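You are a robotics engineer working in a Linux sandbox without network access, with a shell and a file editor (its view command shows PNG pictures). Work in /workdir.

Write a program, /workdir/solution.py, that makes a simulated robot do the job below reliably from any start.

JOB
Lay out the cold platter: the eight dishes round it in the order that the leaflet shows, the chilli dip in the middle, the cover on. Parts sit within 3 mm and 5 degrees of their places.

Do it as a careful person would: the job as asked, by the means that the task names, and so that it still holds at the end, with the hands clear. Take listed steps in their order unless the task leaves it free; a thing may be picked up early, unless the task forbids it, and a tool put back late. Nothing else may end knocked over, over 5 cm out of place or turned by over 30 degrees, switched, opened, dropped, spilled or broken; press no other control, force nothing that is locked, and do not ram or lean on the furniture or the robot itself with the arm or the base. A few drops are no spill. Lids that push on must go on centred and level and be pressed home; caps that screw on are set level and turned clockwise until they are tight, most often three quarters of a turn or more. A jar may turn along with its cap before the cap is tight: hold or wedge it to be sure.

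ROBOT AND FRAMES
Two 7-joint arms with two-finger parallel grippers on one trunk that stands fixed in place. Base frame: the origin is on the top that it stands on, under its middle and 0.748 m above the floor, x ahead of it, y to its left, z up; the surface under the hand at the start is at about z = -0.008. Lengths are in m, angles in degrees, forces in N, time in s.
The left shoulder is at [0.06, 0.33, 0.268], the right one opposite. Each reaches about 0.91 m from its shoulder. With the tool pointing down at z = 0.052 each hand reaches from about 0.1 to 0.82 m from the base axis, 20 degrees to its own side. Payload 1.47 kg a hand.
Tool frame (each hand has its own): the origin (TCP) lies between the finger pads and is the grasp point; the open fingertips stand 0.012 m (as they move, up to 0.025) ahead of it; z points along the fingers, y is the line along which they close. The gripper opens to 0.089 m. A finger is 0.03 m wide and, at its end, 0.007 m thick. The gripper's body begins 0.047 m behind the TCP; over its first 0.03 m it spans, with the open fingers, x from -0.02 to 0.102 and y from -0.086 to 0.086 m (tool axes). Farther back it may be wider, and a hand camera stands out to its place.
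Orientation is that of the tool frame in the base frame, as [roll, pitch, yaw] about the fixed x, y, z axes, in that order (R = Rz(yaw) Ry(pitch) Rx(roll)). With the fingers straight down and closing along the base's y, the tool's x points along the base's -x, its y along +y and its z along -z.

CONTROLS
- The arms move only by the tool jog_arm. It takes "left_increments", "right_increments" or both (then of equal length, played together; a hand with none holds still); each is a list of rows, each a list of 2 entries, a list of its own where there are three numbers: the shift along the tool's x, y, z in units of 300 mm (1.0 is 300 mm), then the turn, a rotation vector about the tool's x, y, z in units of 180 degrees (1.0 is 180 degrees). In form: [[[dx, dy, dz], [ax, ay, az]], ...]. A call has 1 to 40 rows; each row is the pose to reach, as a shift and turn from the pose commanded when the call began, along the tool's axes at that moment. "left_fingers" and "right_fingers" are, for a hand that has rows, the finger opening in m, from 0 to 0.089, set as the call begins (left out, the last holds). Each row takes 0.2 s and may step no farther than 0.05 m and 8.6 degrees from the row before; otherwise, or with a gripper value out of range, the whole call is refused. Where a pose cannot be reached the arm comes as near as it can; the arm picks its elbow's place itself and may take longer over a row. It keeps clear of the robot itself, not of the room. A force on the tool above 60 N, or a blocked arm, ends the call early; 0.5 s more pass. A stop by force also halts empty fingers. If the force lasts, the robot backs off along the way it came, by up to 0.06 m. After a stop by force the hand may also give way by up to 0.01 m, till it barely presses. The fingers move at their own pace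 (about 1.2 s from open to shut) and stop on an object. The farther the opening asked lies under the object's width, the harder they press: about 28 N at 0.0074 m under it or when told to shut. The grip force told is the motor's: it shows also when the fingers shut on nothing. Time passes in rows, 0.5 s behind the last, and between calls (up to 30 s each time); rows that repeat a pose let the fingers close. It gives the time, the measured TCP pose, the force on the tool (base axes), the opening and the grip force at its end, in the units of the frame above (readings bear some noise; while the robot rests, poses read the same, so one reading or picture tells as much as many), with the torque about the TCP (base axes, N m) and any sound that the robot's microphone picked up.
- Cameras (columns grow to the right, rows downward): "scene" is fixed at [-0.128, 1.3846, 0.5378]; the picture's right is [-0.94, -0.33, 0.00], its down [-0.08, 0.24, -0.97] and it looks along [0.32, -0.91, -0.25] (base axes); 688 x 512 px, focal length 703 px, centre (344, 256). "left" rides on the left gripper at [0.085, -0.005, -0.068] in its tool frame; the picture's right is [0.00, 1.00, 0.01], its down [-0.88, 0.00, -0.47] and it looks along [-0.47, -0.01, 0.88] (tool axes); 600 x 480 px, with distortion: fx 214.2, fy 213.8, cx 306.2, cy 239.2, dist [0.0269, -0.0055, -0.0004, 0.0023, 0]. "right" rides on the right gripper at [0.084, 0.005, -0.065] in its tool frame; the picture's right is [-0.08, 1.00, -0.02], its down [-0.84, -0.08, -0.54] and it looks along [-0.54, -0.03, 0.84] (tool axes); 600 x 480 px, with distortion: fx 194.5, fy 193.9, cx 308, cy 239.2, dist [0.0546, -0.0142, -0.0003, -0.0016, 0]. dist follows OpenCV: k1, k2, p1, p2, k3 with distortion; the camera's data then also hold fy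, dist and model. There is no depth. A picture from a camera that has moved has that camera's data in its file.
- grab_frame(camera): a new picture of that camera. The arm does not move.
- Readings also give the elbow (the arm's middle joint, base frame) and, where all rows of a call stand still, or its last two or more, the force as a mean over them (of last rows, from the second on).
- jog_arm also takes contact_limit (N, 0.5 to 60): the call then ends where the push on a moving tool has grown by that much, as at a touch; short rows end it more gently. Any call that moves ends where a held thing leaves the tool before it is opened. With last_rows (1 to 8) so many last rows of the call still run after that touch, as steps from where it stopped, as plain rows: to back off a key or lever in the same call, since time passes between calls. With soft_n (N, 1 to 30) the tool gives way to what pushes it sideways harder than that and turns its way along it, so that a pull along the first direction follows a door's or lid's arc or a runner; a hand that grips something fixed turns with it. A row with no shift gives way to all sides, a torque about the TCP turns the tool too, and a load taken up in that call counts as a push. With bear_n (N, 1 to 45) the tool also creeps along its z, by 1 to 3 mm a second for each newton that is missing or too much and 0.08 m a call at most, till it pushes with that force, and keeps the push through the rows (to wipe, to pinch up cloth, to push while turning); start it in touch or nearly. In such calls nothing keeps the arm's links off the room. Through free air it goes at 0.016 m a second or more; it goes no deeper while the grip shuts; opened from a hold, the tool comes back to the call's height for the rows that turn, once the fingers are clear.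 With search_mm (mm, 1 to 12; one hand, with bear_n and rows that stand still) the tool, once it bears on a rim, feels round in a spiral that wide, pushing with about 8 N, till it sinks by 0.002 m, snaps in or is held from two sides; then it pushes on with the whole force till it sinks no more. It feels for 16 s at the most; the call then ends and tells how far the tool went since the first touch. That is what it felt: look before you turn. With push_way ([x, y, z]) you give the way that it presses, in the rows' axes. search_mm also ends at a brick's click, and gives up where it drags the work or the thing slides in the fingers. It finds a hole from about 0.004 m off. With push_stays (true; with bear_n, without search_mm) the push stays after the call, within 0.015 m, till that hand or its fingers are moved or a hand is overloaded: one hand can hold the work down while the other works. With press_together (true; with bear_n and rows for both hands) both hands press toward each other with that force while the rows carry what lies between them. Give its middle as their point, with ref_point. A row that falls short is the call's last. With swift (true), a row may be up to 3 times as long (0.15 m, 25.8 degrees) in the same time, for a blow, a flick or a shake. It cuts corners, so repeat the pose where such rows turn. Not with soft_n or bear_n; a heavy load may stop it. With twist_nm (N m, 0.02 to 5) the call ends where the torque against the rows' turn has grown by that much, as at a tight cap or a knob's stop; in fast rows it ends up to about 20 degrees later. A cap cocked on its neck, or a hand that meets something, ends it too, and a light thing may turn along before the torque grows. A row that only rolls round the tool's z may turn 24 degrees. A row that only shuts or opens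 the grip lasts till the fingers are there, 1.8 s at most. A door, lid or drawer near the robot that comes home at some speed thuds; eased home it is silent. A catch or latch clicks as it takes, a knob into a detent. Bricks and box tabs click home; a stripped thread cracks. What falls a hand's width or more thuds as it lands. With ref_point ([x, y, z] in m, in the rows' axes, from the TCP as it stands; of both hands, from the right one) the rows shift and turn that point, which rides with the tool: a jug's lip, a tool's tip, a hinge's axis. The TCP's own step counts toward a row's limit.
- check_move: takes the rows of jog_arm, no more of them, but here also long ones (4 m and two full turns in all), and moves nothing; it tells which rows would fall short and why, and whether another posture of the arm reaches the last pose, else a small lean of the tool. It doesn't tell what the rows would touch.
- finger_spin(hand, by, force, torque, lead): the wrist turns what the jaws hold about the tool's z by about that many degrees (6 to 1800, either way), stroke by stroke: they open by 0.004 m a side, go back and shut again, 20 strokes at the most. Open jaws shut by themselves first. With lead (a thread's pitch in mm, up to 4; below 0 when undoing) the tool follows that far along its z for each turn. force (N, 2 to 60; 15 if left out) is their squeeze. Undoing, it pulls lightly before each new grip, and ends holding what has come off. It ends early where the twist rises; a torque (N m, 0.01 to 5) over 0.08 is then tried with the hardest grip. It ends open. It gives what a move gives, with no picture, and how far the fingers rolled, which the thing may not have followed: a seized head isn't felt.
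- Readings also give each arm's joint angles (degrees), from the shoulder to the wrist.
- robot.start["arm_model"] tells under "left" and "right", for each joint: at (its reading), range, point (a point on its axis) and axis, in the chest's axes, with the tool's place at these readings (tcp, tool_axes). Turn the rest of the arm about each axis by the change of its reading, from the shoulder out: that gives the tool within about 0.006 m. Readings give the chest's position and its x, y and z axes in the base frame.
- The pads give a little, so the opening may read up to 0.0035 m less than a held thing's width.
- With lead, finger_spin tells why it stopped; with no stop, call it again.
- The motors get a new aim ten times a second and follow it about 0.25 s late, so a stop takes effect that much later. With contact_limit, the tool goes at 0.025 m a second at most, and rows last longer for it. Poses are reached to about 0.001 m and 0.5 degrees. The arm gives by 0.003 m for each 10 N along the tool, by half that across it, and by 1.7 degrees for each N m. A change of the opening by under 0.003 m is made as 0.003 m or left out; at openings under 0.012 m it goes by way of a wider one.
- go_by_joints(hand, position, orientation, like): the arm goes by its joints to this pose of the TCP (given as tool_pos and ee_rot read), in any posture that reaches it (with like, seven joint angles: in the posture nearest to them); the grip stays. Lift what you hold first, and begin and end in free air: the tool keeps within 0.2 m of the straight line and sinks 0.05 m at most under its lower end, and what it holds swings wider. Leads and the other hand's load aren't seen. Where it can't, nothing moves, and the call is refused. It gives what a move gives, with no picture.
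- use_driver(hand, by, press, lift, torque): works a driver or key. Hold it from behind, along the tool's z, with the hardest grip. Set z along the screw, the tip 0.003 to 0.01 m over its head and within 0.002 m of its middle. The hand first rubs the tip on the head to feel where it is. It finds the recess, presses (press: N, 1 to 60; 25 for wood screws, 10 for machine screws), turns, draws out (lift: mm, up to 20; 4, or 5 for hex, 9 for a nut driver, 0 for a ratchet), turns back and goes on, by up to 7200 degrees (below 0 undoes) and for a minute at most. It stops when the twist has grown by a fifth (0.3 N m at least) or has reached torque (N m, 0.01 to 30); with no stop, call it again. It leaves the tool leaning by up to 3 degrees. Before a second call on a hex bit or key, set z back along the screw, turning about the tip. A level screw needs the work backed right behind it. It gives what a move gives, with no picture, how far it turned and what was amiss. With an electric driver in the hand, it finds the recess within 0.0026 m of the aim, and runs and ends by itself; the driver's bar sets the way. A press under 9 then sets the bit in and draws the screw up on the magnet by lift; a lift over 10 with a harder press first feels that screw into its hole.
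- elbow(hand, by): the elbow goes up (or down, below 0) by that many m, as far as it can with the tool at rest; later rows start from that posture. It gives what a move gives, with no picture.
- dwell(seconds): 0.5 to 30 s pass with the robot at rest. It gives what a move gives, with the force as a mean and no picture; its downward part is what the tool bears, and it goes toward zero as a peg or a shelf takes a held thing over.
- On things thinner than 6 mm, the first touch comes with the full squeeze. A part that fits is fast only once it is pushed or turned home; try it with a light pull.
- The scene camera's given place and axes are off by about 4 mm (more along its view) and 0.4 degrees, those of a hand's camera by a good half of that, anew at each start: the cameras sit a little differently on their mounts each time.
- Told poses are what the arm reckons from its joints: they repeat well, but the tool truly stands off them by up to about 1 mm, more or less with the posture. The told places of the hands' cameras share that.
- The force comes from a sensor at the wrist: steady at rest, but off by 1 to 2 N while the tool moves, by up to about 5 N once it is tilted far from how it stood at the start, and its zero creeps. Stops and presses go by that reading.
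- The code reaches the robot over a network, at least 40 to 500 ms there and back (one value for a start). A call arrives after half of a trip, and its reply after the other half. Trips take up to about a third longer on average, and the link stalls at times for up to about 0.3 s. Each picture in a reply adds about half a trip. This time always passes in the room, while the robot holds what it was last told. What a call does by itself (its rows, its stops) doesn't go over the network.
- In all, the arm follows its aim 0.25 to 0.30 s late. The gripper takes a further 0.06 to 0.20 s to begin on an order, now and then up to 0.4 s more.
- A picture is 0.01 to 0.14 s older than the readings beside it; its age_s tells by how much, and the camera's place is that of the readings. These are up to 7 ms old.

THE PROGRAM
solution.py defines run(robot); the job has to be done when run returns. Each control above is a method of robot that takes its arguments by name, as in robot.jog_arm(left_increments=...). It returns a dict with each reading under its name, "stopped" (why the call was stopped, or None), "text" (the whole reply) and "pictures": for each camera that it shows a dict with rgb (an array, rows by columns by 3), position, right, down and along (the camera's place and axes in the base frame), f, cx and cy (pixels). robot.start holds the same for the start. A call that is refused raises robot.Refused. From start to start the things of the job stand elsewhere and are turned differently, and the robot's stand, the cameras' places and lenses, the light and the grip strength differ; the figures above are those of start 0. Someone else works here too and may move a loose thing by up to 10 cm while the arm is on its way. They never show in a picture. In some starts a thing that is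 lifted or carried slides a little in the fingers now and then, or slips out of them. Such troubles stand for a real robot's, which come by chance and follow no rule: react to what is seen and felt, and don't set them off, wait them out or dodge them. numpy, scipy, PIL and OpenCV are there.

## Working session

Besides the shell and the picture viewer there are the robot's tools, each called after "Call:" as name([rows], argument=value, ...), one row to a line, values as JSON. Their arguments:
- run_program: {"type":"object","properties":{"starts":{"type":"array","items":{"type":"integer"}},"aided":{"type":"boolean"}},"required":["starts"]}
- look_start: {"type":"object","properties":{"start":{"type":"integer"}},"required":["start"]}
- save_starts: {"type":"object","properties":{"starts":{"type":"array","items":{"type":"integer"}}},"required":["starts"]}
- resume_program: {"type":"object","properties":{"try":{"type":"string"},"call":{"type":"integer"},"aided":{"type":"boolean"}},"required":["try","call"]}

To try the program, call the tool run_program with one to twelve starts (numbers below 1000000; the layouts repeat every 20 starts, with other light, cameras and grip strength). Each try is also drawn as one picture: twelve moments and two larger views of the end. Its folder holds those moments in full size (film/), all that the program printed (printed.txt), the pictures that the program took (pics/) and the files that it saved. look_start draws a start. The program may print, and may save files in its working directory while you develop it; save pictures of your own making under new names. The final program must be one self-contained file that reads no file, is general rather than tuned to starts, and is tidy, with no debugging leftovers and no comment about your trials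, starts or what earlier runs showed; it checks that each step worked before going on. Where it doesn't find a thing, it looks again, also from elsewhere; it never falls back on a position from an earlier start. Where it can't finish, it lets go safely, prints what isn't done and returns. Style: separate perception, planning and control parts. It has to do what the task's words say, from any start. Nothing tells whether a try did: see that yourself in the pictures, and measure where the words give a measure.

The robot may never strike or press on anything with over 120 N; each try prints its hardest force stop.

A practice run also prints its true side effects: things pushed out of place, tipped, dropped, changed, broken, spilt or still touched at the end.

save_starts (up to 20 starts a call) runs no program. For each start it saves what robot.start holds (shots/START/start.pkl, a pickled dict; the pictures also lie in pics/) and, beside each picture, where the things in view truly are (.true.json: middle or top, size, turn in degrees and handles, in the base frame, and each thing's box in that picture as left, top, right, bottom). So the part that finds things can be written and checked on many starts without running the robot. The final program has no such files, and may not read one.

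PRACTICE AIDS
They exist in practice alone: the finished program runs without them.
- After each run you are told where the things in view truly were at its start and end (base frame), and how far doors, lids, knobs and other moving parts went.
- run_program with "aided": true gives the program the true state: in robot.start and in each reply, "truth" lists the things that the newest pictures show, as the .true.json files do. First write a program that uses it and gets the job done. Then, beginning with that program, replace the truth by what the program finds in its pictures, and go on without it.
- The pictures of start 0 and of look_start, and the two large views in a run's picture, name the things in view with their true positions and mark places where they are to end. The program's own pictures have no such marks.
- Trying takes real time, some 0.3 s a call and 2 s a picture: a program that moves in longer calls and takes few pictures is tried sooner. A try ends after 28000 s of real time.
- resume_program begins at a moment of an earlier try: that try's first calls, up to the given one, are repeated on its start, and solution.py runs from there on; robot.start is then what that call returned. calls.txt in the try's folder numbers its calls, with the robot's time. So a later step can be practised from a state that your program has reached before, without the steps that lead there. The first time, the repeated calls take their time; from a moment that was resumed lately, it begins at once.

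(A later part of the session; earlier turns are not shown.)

```bash
cd /workdir && wc -l src/*; du -sh runs/008_start7; cut -c1-210 runs/008_start7/trace.txt | awk 'NR<=75'; tail -22 runs/008_start7/trace.txt | cut -c1-200
```

```text
   99 src/a_geometry.py
  203 src/b_shapes.py
  237 src/c1_view.py
  161 src/c2_find.py
  202 src/c3_scene.py
  265 src/d_planning.py
  166 src/e_control.py
  328 src/f_job.py
 1661 total
75M	runs/008_start7
[   3.8 #4] find_leaflet [] -> Fit(0.39,0.92,<[ 609.1 -278.5   -3.3] y-96.0 t0.0>) 0.9s
[   3.8 #4] find_bare_platter [] -> Fit(0.77,1.00,<[295.9 -52.7 -18.2] y-1.8 t1.1>) 2.0s
[  14.1 #6] swing left [-78. -22.  -2. 135.  -1.  67.   0.]
[  22.0 #8] swing right [ 52. -35.   2. 144.   2.  71. 108.]
[  24.3 #10] find_bare_platter [] -> Fit(0.66,0.87,<[300.4 -57.3  -8.6] y-1.8 t0.8>) 0.7s
[  28.9 #12] find_bare_platter [] -> Fit(0.75,1.00,<[301.5 -57.6 -11.3] y-1.8 t0.6>) 0.6s
[  32.3 #14] find_bare_platter [] -> Fit(0.74,1.00,<[302.9 -53.5 -11.2] y-1.9 t0.5>) 0.7s
[  36.8 #16] find_bare_platter [] -> Fit(0.71,0.90,<[302.7 -53.1  -7.7] y-1.9 t0.2>) 0.6s
[  43.1 #18] find_bare_platter [] -> Fit(0.75,1.00,<[298.2 -53.9 -11.3] y-1.9 t0.6>) 0.6s
[  46.4 #20] find_bare_platter [] -> Fit(0.71,0.90,<[297.9 -53.5  -7.3] y-1.9 t0.2>) 0.6s
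[  46.4 #20] calibrate [] -> [<[-1.2  0.4  5.6] y-0.2 t0.3>, <[300.3 -54.7  -6.9] y-1.6 t0.0>, 0.9668, 0.7570] 0.1s
[  52.5 #22] swing right [ 50. -35.  -1. 145.  -1.  70. -89.]
[  60.9 #26] feel True [ 0.4  0.1 26.8] [ 50.   4.  -1. 151.   0.  25. -90.]
[  62.4 #28] touch_hub [] -> -0.0050 0.1s
[  62.4 #28] calibrate [] -> [<[-1.1  1.4  4. ] y-0.2 t0.3>, <[300.3 -54.7  -5. ] y-1.6 t0.0>, 0.9668, 0.7611] 0.1s
[  62.4 #28] find_leaflet [] -> Fit(0.39,0.89,<[ 615.1 -278.4   -5.6] y-96.0 t0.0>) 0.9s
[  68.0 #30] find_leaflet [] -> Fit(0.48,0.56,<[ 614.9 -278.2   -5.1] y-96.0 t0.0>) 0.9s
[  68.0 #30] name_foods mean 0.055 margin 0.057 [0 1 2 3 4 5 6 7] [[0.3700000047683716, 0.23000000417232513, 0.1899999976158142], [0.2800000011920929, 0.38999998569488525, 0.23999999463558197], [0.75, 0.7400000
[  68.0 #30] read_order [leaflet:<[ 614.9 -278.2   -5.1] y-96.0 t0.0> true[0.614, -0.278, 0.128] -95.0 t0] -> [roast pork, cucumber, tofu, carrot, black fungus, pickled radish, peanut, red cabbage] 0.0s
[  71.7 #32] find_leaflet [] -> Fit(0.20,0.72,<[ 594.8 -476.9   -6.2] y-96.0 t0.0>) 0.9s
[  80.8 #34] swing right [  4. -35.   2. 144.   1.  70. 109.]
[  82.9 #36] find_leaflet [] -> Fit(0.43,0.75,<[ 615.1 -278.    -6. ] y-96.0 t0.0>) 0.9s
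[  82.9 #36] name_foods mean 0.059 margin 0.074 [0 1 2 3 4 5 6 7] [[0.3400000035762787, 0.1899999976158142, 0.15000000596046448], [0.27000001072883606, 0.4000000059604645, 0.2199999988079071], [0.75999999046325
[  82.9 #36] read_order [leaflet:<[ 615.1 -278.    -6. ] y-96.0 t0.0> true[0.614, -0.278, 0.128] -95.0 t0] -> [roast pork, cucumber, tofu, carrot, black fungus, pickled radish, peanut, red cabbage] 0.0s
[  82.9 #36] find_standing [] -> [] 0.2s
[  82.9 #36] find_standing [] -> [] 0.2s
[  93.0 #38] find_standing [] -> [Fit(0.44,1.00,<[ 287.9 -379.    -5.7] y0.0 t0.6>)] 0.2s
[  97.6 #39] swing right [-77. -22.  -3. 135.  -1.  67.   1.]
[ 101.3 #40] swing left [  53.  -35.   -0.  144.   -0.   70. -110.]
[ 104.0 #42] find_bare_platter [] -> Fit(0.72,0.89,<[303.6 -56.5 -10.8] y-1.4 t0.2>) 0.6s
[ 108.8 #44] find_bare_platter [] -> Fit(0.69,1.00,<[300.1 -51.7 -14.3] y-1.4 t0.3>) 0.7s
[ 112.2 #46] find_bare_platter [] -> Fit(0.74,1.00,<[304.4 -53.3 -14.6] y-1.5 t0.5>) 0.7s
[ 116.6 #48] find_bare_platter [] -> Fit(0.72,0.90,<[299.1 -52.7 -11.2] y-1.5 t0.1>) 0.7s
[ 122.8 #50] find_bare_platter [] -> Fit(0.76,1.00,<[296.9 -59.1 -14.7] y-1.5 t0.3>) 0.7s
[ 126.0 #52] find_bare_platter [] -> Fit(0.69,0.88,<[298.2 -58.2 -11.5] y-1.5 t0.1>) 0.7s
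[ 126.0 #52] calibrate [] -> [<[ 1.1 -1.2 -1.8] y0.2 t0.1>, <[300.2 -55.7  -5. ] y-1.7 t0.0>, 0.9668, 0.9453] 0.1s
[ 126.0 #52] find_standing [] -> [] 0.1s
[ 126.0 #52] find_standing [] -> [Fit(0.72,1.00,<[465.3 157.6   2.6] y-170.8 t0.9>)] 0.1s
[ 141.3 #58] find_standing [] -> [Fit(0.81,1.00,<[381.6 192.8  -1.4] y-109.7 t0.5>), Fit(0.81,1.00,<[462.2 245.3  -1.2] y93.7 t0.3>), Fit(0.80,1.00,<[467.5 159.9  -1.5] y-170.3 t0.2>), Fit(0.79,1.00,<[303.7 185
[ 141.3 #58] name_foods mean 0.008 margin 0.050 [7 3 4 5 1 6 0 2] [[0.46000000834465027, 0.17000000178813934, 0.4699999988079071], [1.0199999809265137, 0.5699999928474426, 0.20999999344348907], [0.2300000041723
[ 141.3 #58] find_standing [] -> [Fit(0.69,1.00,<[392.3 272.6  -0.6] y-0.0 t0.5>)] 0.2s
[ 141.3 #58] assign_pockets [] -> None 0.1s
[ 141.3 #58] SAY Clockwise on the leaflet: roast pork, cucumber, tofu, carrot, black fungus, pickled radish, peanut, red cabbage
[ 141.3 #59] choose_move [roast pork:<[311.3 279.5  -1.4] y-147.8 t0.8> true[0.31, 0.282, 0.014] -148.0 t0] -> Move(left,False,seats=True,cost=0.2,Grip(180,p0,[6. 6.],0.0)) 0.0s
[ 156.0 #64] feel False [-0.  -0.  -0.1] [ 12. -16.  -0. 172.   0.  23.  43.]
[ 157.9 #65] pick [roast pork:<[310.8 280.4  -2.4] y-147.8 t0.4> true[0.31, 0.281, 0.014] -148.0 t0] -> <[-0.  -0.  36.7] y180.0 t180.0> 0.1s
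[ 164.0 #68] fit_held [] -> Fit(0.62,1.00,<[ 349.8 -106.8   44.9] y-136.5 t0.4>) 0.0s
[ 167.0 #69] line_up [roast pork:<[310.8 280.4  -2.4] y-147.8 t0.4> true[0.348, -0.104, 0.06] -137.0 t0] -> [<[ 0.3  0.3 37.3] y179.9 t179.7>, <[ 348.5 -105.9   40.4] y43.1 t179.7>] 0.1s
[ 171.5 #70] feel True [-0.1 -0.6  4.1] [ 36.  28.  21. 116. -16.  39. 110.]
[ 171.5 #70] seat [roast pork:<[310.8 280.4  -2.4] y-147.8 t0.4> true[0.348, -0.105, 0.018] -137.0 t0] -> None 0.1s
[ 175.6 #73] in_seat roast pork True <[ 0.6 -0.4 -1. ] y-0.5 t0.5>
[ 175.6 #74] choose_move [cucumber:<[479.8 373.4  -1.5] y108.5 t0.1> true[0.48, 0.376, 0.014] 108.0 t0] -> Move(left,False,seats=True,cost=0.1,Grip(180,p0,[5.316 6.   ],0.0)) 0.0s
[ 188.3 #79] feel False [-0.2 -0.9  0.5] [ -3.  12.  -3. 139.   2.  29. -79.]
[ 190.2 #80] pick [cucumber:<[480.7 375.   -1.3] y108.6 t0.5> true[0.479, 0.376, 0.014] 108.0 t0] -> <[-0.  -0.  36.7] y180.0 t180.0> 0.1s
[ 196.4 #83] fit_held [] -> Fit(0.62,1.00,<[ 298.3 -125.3   43.5] y178.0 t1.0>) 0.0s
[ 198.5 #84] line_up [cucumber:<[480.7 375.   -1.3] y108.6 t0.5> true[0.299, -0.125, 0.058] 178.0 t0] -> [<[-1.5  0.  37.7] y-179.7 t179.0>, <[ 299.4 -125.    41.7] y-1.4 t179.0>] 0.1s
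[ 202.9 #85] feel True [ 0.4 -0.5  3.5] [ 42.  26.  21. 119. -15.  37.  72.]
[ 202.9 #85] seat [cucumber:<[480.7 375.   -1.3] y108.6 t0.5> true[0.299, -0.125, 0.018] 179.0 t0] -> None 0.1s
[ 206.7 #88] in_seat cucumber True <[ 0.1  0.  -0.8] y0.1 t0.4>
[ 206.7 #89] choose_move [tofu:<[399.1 376.2  -0.4] y-91.8 t0.8> true[0.397, 0.378, 0.014] -92.0 t0] -> Move(left,False,seats=True,cost=0.1,Grip(180,p0,[6.    4.881],0.0)) 0.0s
[ 219.0 #94] feel False [ 0.  -0.   0.2] [ -1.   0.  -7. 155.  -0.  25.  80.]
[ 220.7 #95] pick [tofu:<[397.9 377.3  -1.6] y-92.5 t0.3> true[0.398, 0.378, 0.014] -93.0 t0] -> <[-0.  -0.  36.7] y180.0 t180.0> 0.1s
[ 227.2 #98] fit_held [] -> Fit(0.46,1.00,<[ 260.8 -114.2   42.1] y135.4 t6.5>) 0.0s
[ 231.0 #101] fit_held [] -> Fit(0.44,1.00,<[ 247.7 -102.4   45.3] y134.4 t2.4>) 0.0s
[ 233.1 #102] line_up [tofu:<[397.9 377.3  -1.6] y-92.5 t0.3> true[0.248, -0.1, 0.061] 130.0 t7] -> [<[12.   1.1 42.3] y177.1 t175.5>, <[243.4 -96.7  46.5] y-49.7 t175.5>] 0.2s
[ 237.5 #103] feel True [ 1.1 -1.2  8.8] [ 46.  20.  21. 124. -11.  42.  25.]
[ 237.5 #103] seat [tofu:<[397.9 377.3  -1.6] y-92.5 t0.3> true[0.249, -0.101, 0.022] 131.0 t8] -> None 0.2s
[ 241.3 #106] in_seat tofu False <[ 3.8 -1.1  5.7] y-2.4 t6.5>
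[ 256.3 #112] find_standing [] -> [Fit(0.75,1.00,<[ 297.5 -125.4    3.4] y178.6 t1.1>), Fit(0.66,1.00,<[247.  -98.6   8.2] y130.2 t7.7>), Fit(0.66,1.00,<[ 347.1 -106.1    3.5] y-137.0 t1.1>)] 1.0s
[ 256.3 #112] find_standing [] -> [] 0.4s
[ 256.3 #112] in_seat tofu False <[ 5.  -1.6  4.9] y-3.2 t7.7>
[ 256.3 #112] find_again [tofu:<[247.  -98.6   8.2] y130.2 t7.7> true[0.248, -0.1, 0.022] 130.0 t8] -> True 1.5s
[ 256.3 #113] choose_move [tofu:<[247.  -98.6   8.2] y130.2 t7.7> true[0.248, -0.1, 0.022] 130.0 t8] -> Move(left,False,seats=True,cost=0.3,Grip(180,p0,[6. 6.],0.3)) 0.0s
[ 264.2 #115] SAY The tofu: it isn't where it was; looking again.
[ 279.2 #121] find_standing [] -> [Fit(0.75,1.00,<[ 297.4 -125.5    3.1] y178.6 t0.7>), Fit(0.67,1.00,<[ 347.  -106.2    3.4] y-137.0 t0.9>), Fit(0.65,1.00,<[246.6 -98.7   8. ] y130.2 t8.0>)] 1.3s
[ 567.9 #262] feel False [ 0.4 -0.3  0.4] [-12. -32.   0. 174.   0.  38.   3.]
[ 569.8 #263] pick [cover:<[ 288.2 -377.4   -4.3] y0.0 t0.5> true[0.287, -0.377, 0.031] -93.0 t0] -> <[-0.  -0.  77.1] y-15.0 t180.0> 0.1s
[ 573.4 #265] STOP stopped in row 4 (right hand): the held thing left the tool; the commanded pose is now the measured one
[ 577.1 #267] SAY The cover: it slipped out of the fingers; looking again.
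[ 591.6 #273] find_standing [] -> [Fit(0.81,1.00,<[ 298.4 -125.4    2.6] y178.7 t0.2>), Fit(0.74,1.00,<[ 347.9 -106.1    2.5] y-136.8 t0.7>), Fit(0.63,1.00,<[ 249.3 -104.5    3.2] y134.0 t0.8>)] 1.4s
[ 591.6 #273] find_standing [] -> [Fit(0.66,1.00,<[299.8 -56.7   4.3] y-0.0 t0.6>)] 0.5s
[ 591.6 #273] find_standing [] -> [Fit(0.61,0.98,<[ 285.8 -326.    -4.4] y0.0 t0.1>)] 1.6s
[ 591.6 #273] find_again [cover:<[ 285.8 -326.    -4.4] y0.0 t0.1> true[0.286, -0.326, 0.031] -90.0 t0] -> True 3.6s
[ 591.6 #274] choose_move [cover:<[ 285.8 -326.    -4.4] y0.0 t0.1> true[0.286, -0.326, 0.031] -90.0 t0] -> Move(right,False,seats=True,cost=0.0,Grip(0,p0,[6. 6.],0.0)) 0.1s
[ 608.0 #279] feel False [ 0.2 -0.2  0. ] [ -3. -34.   5. 176.   5.  39.  -2.]
[ 610.0 #280] pick [cover:<[ 286.1 -326.    -4.3] y0.0 t0.5> true[0.286, -0.326, 0.031] -90.0 t0] -> <[ 0.  -0.  77.1] y0.0 t180.0> 0.1s
[ 615.1 #283] fit_held [] -> Fit(0.50,1.00,<[299.8 -57.   51.9] y43.4 t0.2>) 0.0s
[ 618.0 #284] line_up [cover:<[ 286.1 -326.    -4.3] y0.0 t0.5> true[0.3, -0.054, 0.088] -47.0 t1] -> [<[-0.2  0.3 77.5] y-0.0 t179.9>, <[300.5 -54.5  80.5] y43.3 t179.9>] 0.1s
[ 623.0 #285] feel True [0.4 0.7 5.2] [ 21.  -5.  28. 149.   4.  35.   2.]
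[ 623.0 #285] seat [cover:<[ 286.1 -326.    -4.3] y0.0 t0.5> true[0.3, -0.055, 0.039] -47.0 t0] -> None 0.1s
[ 626.7 #288] in_seat black fungus False <[-2.2  2.2 -2.8] y-0.1 t1.3>
[ 626.7 #288] in_seat cover True <[ 0.3  0.5 -0.2] y45.0 t1.3>
[ 638.8 #292] swing right [ 45. -35.  -0. 144.  -0.  70. -94.]
[ 640.9 #294] in_seat black fungus True <[-0.3  1.  -1.2] y0.2 t1.7>
[ 640.9 #294] SAY The platter is laid out and covered.
[ 647.9 #296] swing right [-78. -22.  -2. 135.  -1.  67.   0.]
[ 647.9 #296] VERDICT OK [1.4 1.  1.1] clock 648 calls 296 cpu 32
```

```bash
cd /workdir && wc -l src/*.py && cat src/a_geometry.py src/b_shapes.py
```

```text
   99 src/a_geometry.py
  203 src/b_shapes.py
  237 src/c1_view.py
  161 src/c2_find.py
  202 src/c3_scene.py
  265 src/d_planning.py
  166 src/e_control.py
  328 src/f_job.py
 1661 total
"""Lay out the cold platter: eight dishes as on the leaflet, the dip, the cover.

The file has five parts: geometry, shapes, perception, planning and control,
followed by the job itself. A pose is a 4 x 4 matrix in the base frame; lengths
are in metres and angles in degrees.
"""
import copy
import itertools
from dataclasses import dataclass, replace

import cv2
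import numpy as np
from scipy.optimize import least_squares, linear_sum_assignment
from scipy.spatial import ConvexHull
from scipy.spatial.transform import Rotation

# =============================================================================
# Geometry
# =============================================================================

UP = np.array([0.0, 0.0, 1.0])


def wrap(angle):
    return (angle + 180.0) % 360.0 - 180.0


def unit(vectors):
    return vectors / np.maximum(np.linalg.norm(vectors, axis=-1, keepdims=True), 1e-12)


def heading(angle):
    """Level unit vector(s) at the given azimuth."""
    angle = np.radians(angle)
    return np.stack([np.cos(angle), np.sin(angle), np.zeros_like(angle)], axis=-1)


def azimuth(vector):
    return float(np.degrees(np.arctan2(vector[1], vector[0])))


def make_pose(position=(0, 0, 0), turn=(0, 0, 0)):
    """Pose from a position and a rotation vector."""
    pose = np.eye(4)
    pose[:3, :3] = cv2.Rodrigues(np.radians(np.array(turn, float)))[0]
    pose[:3, 3] = position
    return pose


def level_pose(position, yaw):
    return make_pose(position, (0, 0, yaw))


def inverse(pose):
    return np.linalg.inv(pose)


def apply(pose, points):
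    return np.asarray(points) @ pose[:3, :3].T + pose[:3, 3]


def shifted(pose, shift):
    return make_pose(shift) @ pose


def at_height(pose, z):
    return shifted(pose, UP * (z - pose[2, 3]))


def turned_about(pose, point, turn):
    return make_pose(point, turn) @ make_pose(-np.asarray(point)) @ pose


def turn_of(pose):
    return Rotation.from_matrix(pose[:3, :3]).as_rotvec(degrees=True)


def yaw_of(pose):
    """Turn about the vertical of a pose whose z axis points roughly up."""
    return azimuth((pose[0, 0] + pose[1, 1], pose[1, 0] - pose[0, 1]))


def tilt_of(pose):
    return float(np.degrees(np.arccos(np.clip(pose[2, 2], -1.0, 1.0))))


def level_distance(a, b):
    return float(np.linalg.norm(a[:2, 3] - b[:2, 3]))


def grid(*axes):
    """All combinations of the axes' values, one to a row."""
    return np.stack(np.meshgrid(*axes, indexing="ij"), axis=-1).reshape(-1, len(axes)).astype(float)


def circle(radius, z, count):
    return heading(np.arange(count) * 360.0 / count) * radius + UP * z



# =============================================================================
# Shapes
#
# Each shape's origin lies under its middle, on the surface that it stands on.
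# The pieces of the platter set share one scale, which is measured at the start.
# =============================================================================


@dataclass
class Line:
    """Points on a stripe, or (with no width) on the border of a patch, that is high in a colour channel."""
    points: np.ndarray
    across: np.ndarray
    along: np.ndarray
    channel: str
    width: float = 0.0
    contrast: float = 0.08
    walled: bool = False    # it is the top of a wall of its own colour
    behind: tuple = ()      # convex bodies of the same shape that may hide it

    def part(self, chosen):
        return replace(self, points=self.points[chosen], across=self.across[chosen], along=self.along[chosen])

    def moved(self, pose):
        turn = pose[:3, :3].T
        return replace(self, points=apply(pose, self.points), across=self.across @ turn, along=self.along @ turn)


def level_line(points, across, channel, **looks):
    return Line(points, across, np.cross(UP, across), channel, **looks)


def ring_line(radius, z, count, channel, **looks):
    return level_line(circle(radius, z, count), circle(1, 0, count), channel, **looks)


def contour_arcs(rings, eye):
    """For each ring of a round body, the arc that forms the body's contour as seen from the eye."""
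    spans = [np.sum((ring.points - eye) * ring.across, axis=1) / (eye[2] - ring.points[:, 2]) for ring in rings]
    return [ring.part(np.argmax(spans, axis=0) == index) for index, ring in enumerate(rings)]


@dataclass(eq=False)
class Hold:
    """A place for the fingertips on a shape; they close along the y axis of its frame."""
    frame: np.ndarray
    width: float
    seats: bool     # the piece can be put into its seat when held here


class Shape:
    """An upright prism, as far as collisions go."""
    yaws = np.zeros(1)      # the turns that look different
    base = None             # the border of a white wall's lower end
    held = False

    def __init__(self, outline, height):
        self.outline, self.height = outline, height
        self.body = np.vstack([outline, outline + UP * height])
        self.radius = float(np.linalg.norm(outline, axis=1).max())
        self.top, self.middle = UP * height, UP * height / 2
        self.surface = np.vstack([outline + UP * z for z in np.arange(0, height, 0.006)] +
                                 [outline * share + self.top for share in np.arange(1, 0, -0.006 / self.radius)])
        self.round = len(self.yaws) == 1

    def lines(self, eye):
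        """The lines that an eye, given in the shape's frame, can see."""
        lines = [self.rim] if unit(eye - self.top)[2] > 0.2 else []
        if self.held:
            lines.append(self.base.part(np.sum(unit(eye - self.base.points) * self.base.across, axis=1) > 0.2))
        return lines

    def scan_lines(self, eye):
        """Fewer lines, and only such as stay in place when the eye moves."""
        return [line.part(slice(None, None, 2)) for line in self.lines(eye)]


class Dish(Shape):
    """A fan-shaped white dish. Its y axis points from the flat end to the arc."""
    yaws = np.arange(0, 360, 6.0)

    def __init__(self, scale):
        arc = heading(90 + np.linspace(-18, 18, 17))
        side = np.array([0.0263, 0, 0]) + np.outer(np.linspace(-0.026, 0.018, 13), heading(67.5))
        rim = np.vstack([side, 0.1001 * arc - (0, 0.0722, 0), side[::-1] * (-1, 1, 1),
                         grid(np.linspace(-0.011, 0.011, 7), [-0.028], [0])]) * scale
        out = np.vstack([[heading(-22.5)] * 13, arc, [heading(202.5)] * 13, [heading(-90.0)] * 7])
        super().__init__(rim + 0.0014 * out, 0.0296 * scale)
        self.rim = level_line(rim + self.top, out, "white", width=0.0028 * scale, walled=True)
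        self.food = np.vstack([rim * share for share in np.linspace(0.15, 0.7, 6)]) + 0.87 * self.top
        self.base = level_line(rim, out, "white")
        # A seated dish stands only a little above the platter's wall, which limits how deep it can be gripped.
        tips = self.top - UP * (0.018 * scale - 0.004)
        self.holds = [Hold(level_pose(tips, yaw), 0.0585 * scale, True) for yaw in (0, 180)]
        self.holds += [Hold(level_pose(tips + (0, 0.016, 0), yaw), 0.072 * scale, False) for yaw in (90, 270)]


class Pot(Shape):
    """The round pot of chilli dip, with a blue rim."""

    def __init__(self, scale):
        super().__init__(circle(0.0288 * scale, 0, 48), 0.036 * scale)
        self.rim = ring_line(0.0274 * scale, self.height, 48, "blue", width=0.003, contrast=0.06)
        self.base = ring_line(0.0253 * scale, 0, 48, "white")
        self.holds = [Hold(level_pose(UP * 0.02 * scale, yaw), 0.0575 * scale, True) for yaw in range(0, 360, 15)]


class Cover(Shape):
    """The clear cover, with a thin gold ring at its foot and a black knob."""

    def __init__(self, scale):
        super().__init__(circle(0.11 * scale, 0, 120), 0.049 * scale)
        self.foot = ring_line(0.1097 * scale, 0.002 * scale, 72, "dark", width=0.0015, contrast=0.04)
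        self.shoulder = ring_line(0.108 * scale, 0.042 * scale, 72, "dark", contrast=0.04)
        self.knob = [ring_line(r * scale, z * scale, 32, "dark") for r, z in ((0.0124, 0.0705), (0.0116, 0.0497))]
        self.surface = np.vstack([self.surface, circle(0.013 * scale, 0.0735 * scale, 12)])
        self.holds = [Hold(level_pose(UP * 0.054 * scale, yaw), 0.026 * scale, True) for yaw in range(0, 360, 15)]

    def lines(self, eye):
        return [self.foot, contour_arcs([self.shoulder, self.foot], eye)[0]] + contour_arcs(self.knob, eye)

    def scan_lines(self, eye):
        return [self.foot, self.knob[0]]


class Platter(Shape):
    """The dark platter, with gold ribs between its eight pockets, and the pieces seated in it."""
    yaws = np.arange(-22.5, 22.5, 2.5)

    def __init__(self, scale):
        super().__init__(circle(0.1125 * scale, 0, 120), 0.02 * scale)
        self.scale = scale
        self.hub_height, self.hub_span = 0.0157 * scale, 0.0585 * scale
        self.surface = np.vstack([circle(r * scale, self.hub_height, 120) for r in np.arange(0.03, 0.115, 0.005)] +
                                 [circle(0.105 * scale, self.height, 120)])
        angles, radii = grid(np.arange(22.5, 360, 45), np.linspace(0.05, 0.094, 8)).T
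        ribs = (heading(angles) * radii[:, None] + UP * 0.0144) * scale
        self.ribs = level_line(ribs, heading(angles + 90), "gold", width=0.003 * scale, contrast=0.05)
        self.rings = [ring_line(r * scale, z * scale, 90, "dark") for r, z in ((0.1056, 0.018), (0.1118, 0.008))]
        self.centre_seat = make_pose(UP * 0.0084 * scale)
        self.load = []      # (shape, seat) of each piece that is in

    def pocket(self, index):
        """Seat of a dish; the pockets count clockwise."""
        return self.centre_seat @ level_pose((0, 0, 0), -45.0 * index) @ make_pose((0, 0.0722 * self.scale, 0))

    def lines(self, eye):
        bodies = tuple(apply(seat, shape.body) for shape, seat in self.load)
        arcs = [arc.part(np.sum((arc.points - eye) * arc.across, axis=1) > -0.01)
                for arc in contour_arcs(self.rings, eye)]
        own = [replace(line, behind=bodies) for line in [self.ribs] + arcs]
        return own + [shape.rim.part(slice(None, None, 2)).moved(seat) for shape, seat in self.load]

    def scan_lines(self, eye):
        return super().scan_lines(UP)


class Leaflet(Shape):
    """The leaflet on its easel. Its y axis points away from the reader."""
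    SHEET = make_pose((0, -0.0965, 0), (63, 0, 0))
    PLAN = (0.101, 0.049, 0.034, 0.0365)    # the picture "from above": middle and half axes on the sheet
    PICTURES = (PLAN, (-0.1, 0.052, 0.039, 0.039), (-0.15, 0.133, 0.03, 0.029), (-0.05, 0.134, 0.046, 0.036),
                (0.05, 0.133, 0.028, 0.029), (-0.15, 0.218, 0.03, 0.028), (-0.05, 0.218, 0.03, 0.028),
                (0.046, 0.218, 0.03, 0.028), (0.141, 0.218, 0.031, 0.028))

    def __init__(self):
        super().__init__(grid((-0.21, 0.21), (-0.0965, 0.0965), [0]), 0.265)
        self.body = np.vstack([self.outline, apply(self.SHEET, grid((-0.21, 0.21), [0.297], [0]))])
        self.faces = ConvexHull(self.body).equations
        self.top = self.middle = self.on_picture(self.PLAN, np.zeros(3))
        self.marks = [self.border(picture) for picture in self.PICTURES]
        for points, across in ((grid(np.linspace(-0.19, 0.19, 16), (0.008, 0.1), [0]), (0, 1, 0)),
                               (grid((-0.2, 0.001, 0.202), np.linspace(0.02, 0.09, 6), [0]), (1, 0, 0))):
            rule = level_line(points, np.tile(across, (len(points), 1)), "dark", width=0.001, contrast=0.02)
            self.marks.append(rule.moved(self.SHEET))

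    def on_picture(self, picture, points):
        """Points of the unit disc, laid on one of the round pictures."""
        return apply(self.SHEET, points * (*picture[2:], 0) + (*picture[:2], 0))

    def border(self, picture):
        ring = ring_line(1, 0, 48 if picture == self.PLAN else 12, "dark")
        return replace(ring.moved(self.SHEET), points=self.on_picture(picture, ring.points))

    def lines(self, eye):
        return self.marks


def tip_reach(opening):
    """How far the fingertips stand ahead of the TCP; their linkage swings on an arc."""
    return np.sqrt(0.055 ** 2 - (opening / 2 - 0.009) ** 2) - 0.03


def gripper_parts(opening):
    """Convex parts of the gripper in the tool frame: fingertip, finger and knuckle of each side, and the palm."""
    tip, y = tip_reach(opening), opening / 2
    side = [grid((-0.016, 0.016), (y, y + 0.007), (tip, tip - 0.012)),
            grid((-0.016, 0.016), (y, y + 0.013), (tip - 0.011, tip - 0.06)),
            np.vstack([grid((-0.017, 0.017), span, [z]) for span, z in
                       (((y, y + 0.017), tip - 0.04), ((y, y + 0.035), tip - 0.065), ((0.02, 0.07), -0.075))])]
    return side + [part * (1, -1, 1) for part in side] + [grid((-0.035, 0.035), (-0.06, 0.06), (-0.052, -0.07))]
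```

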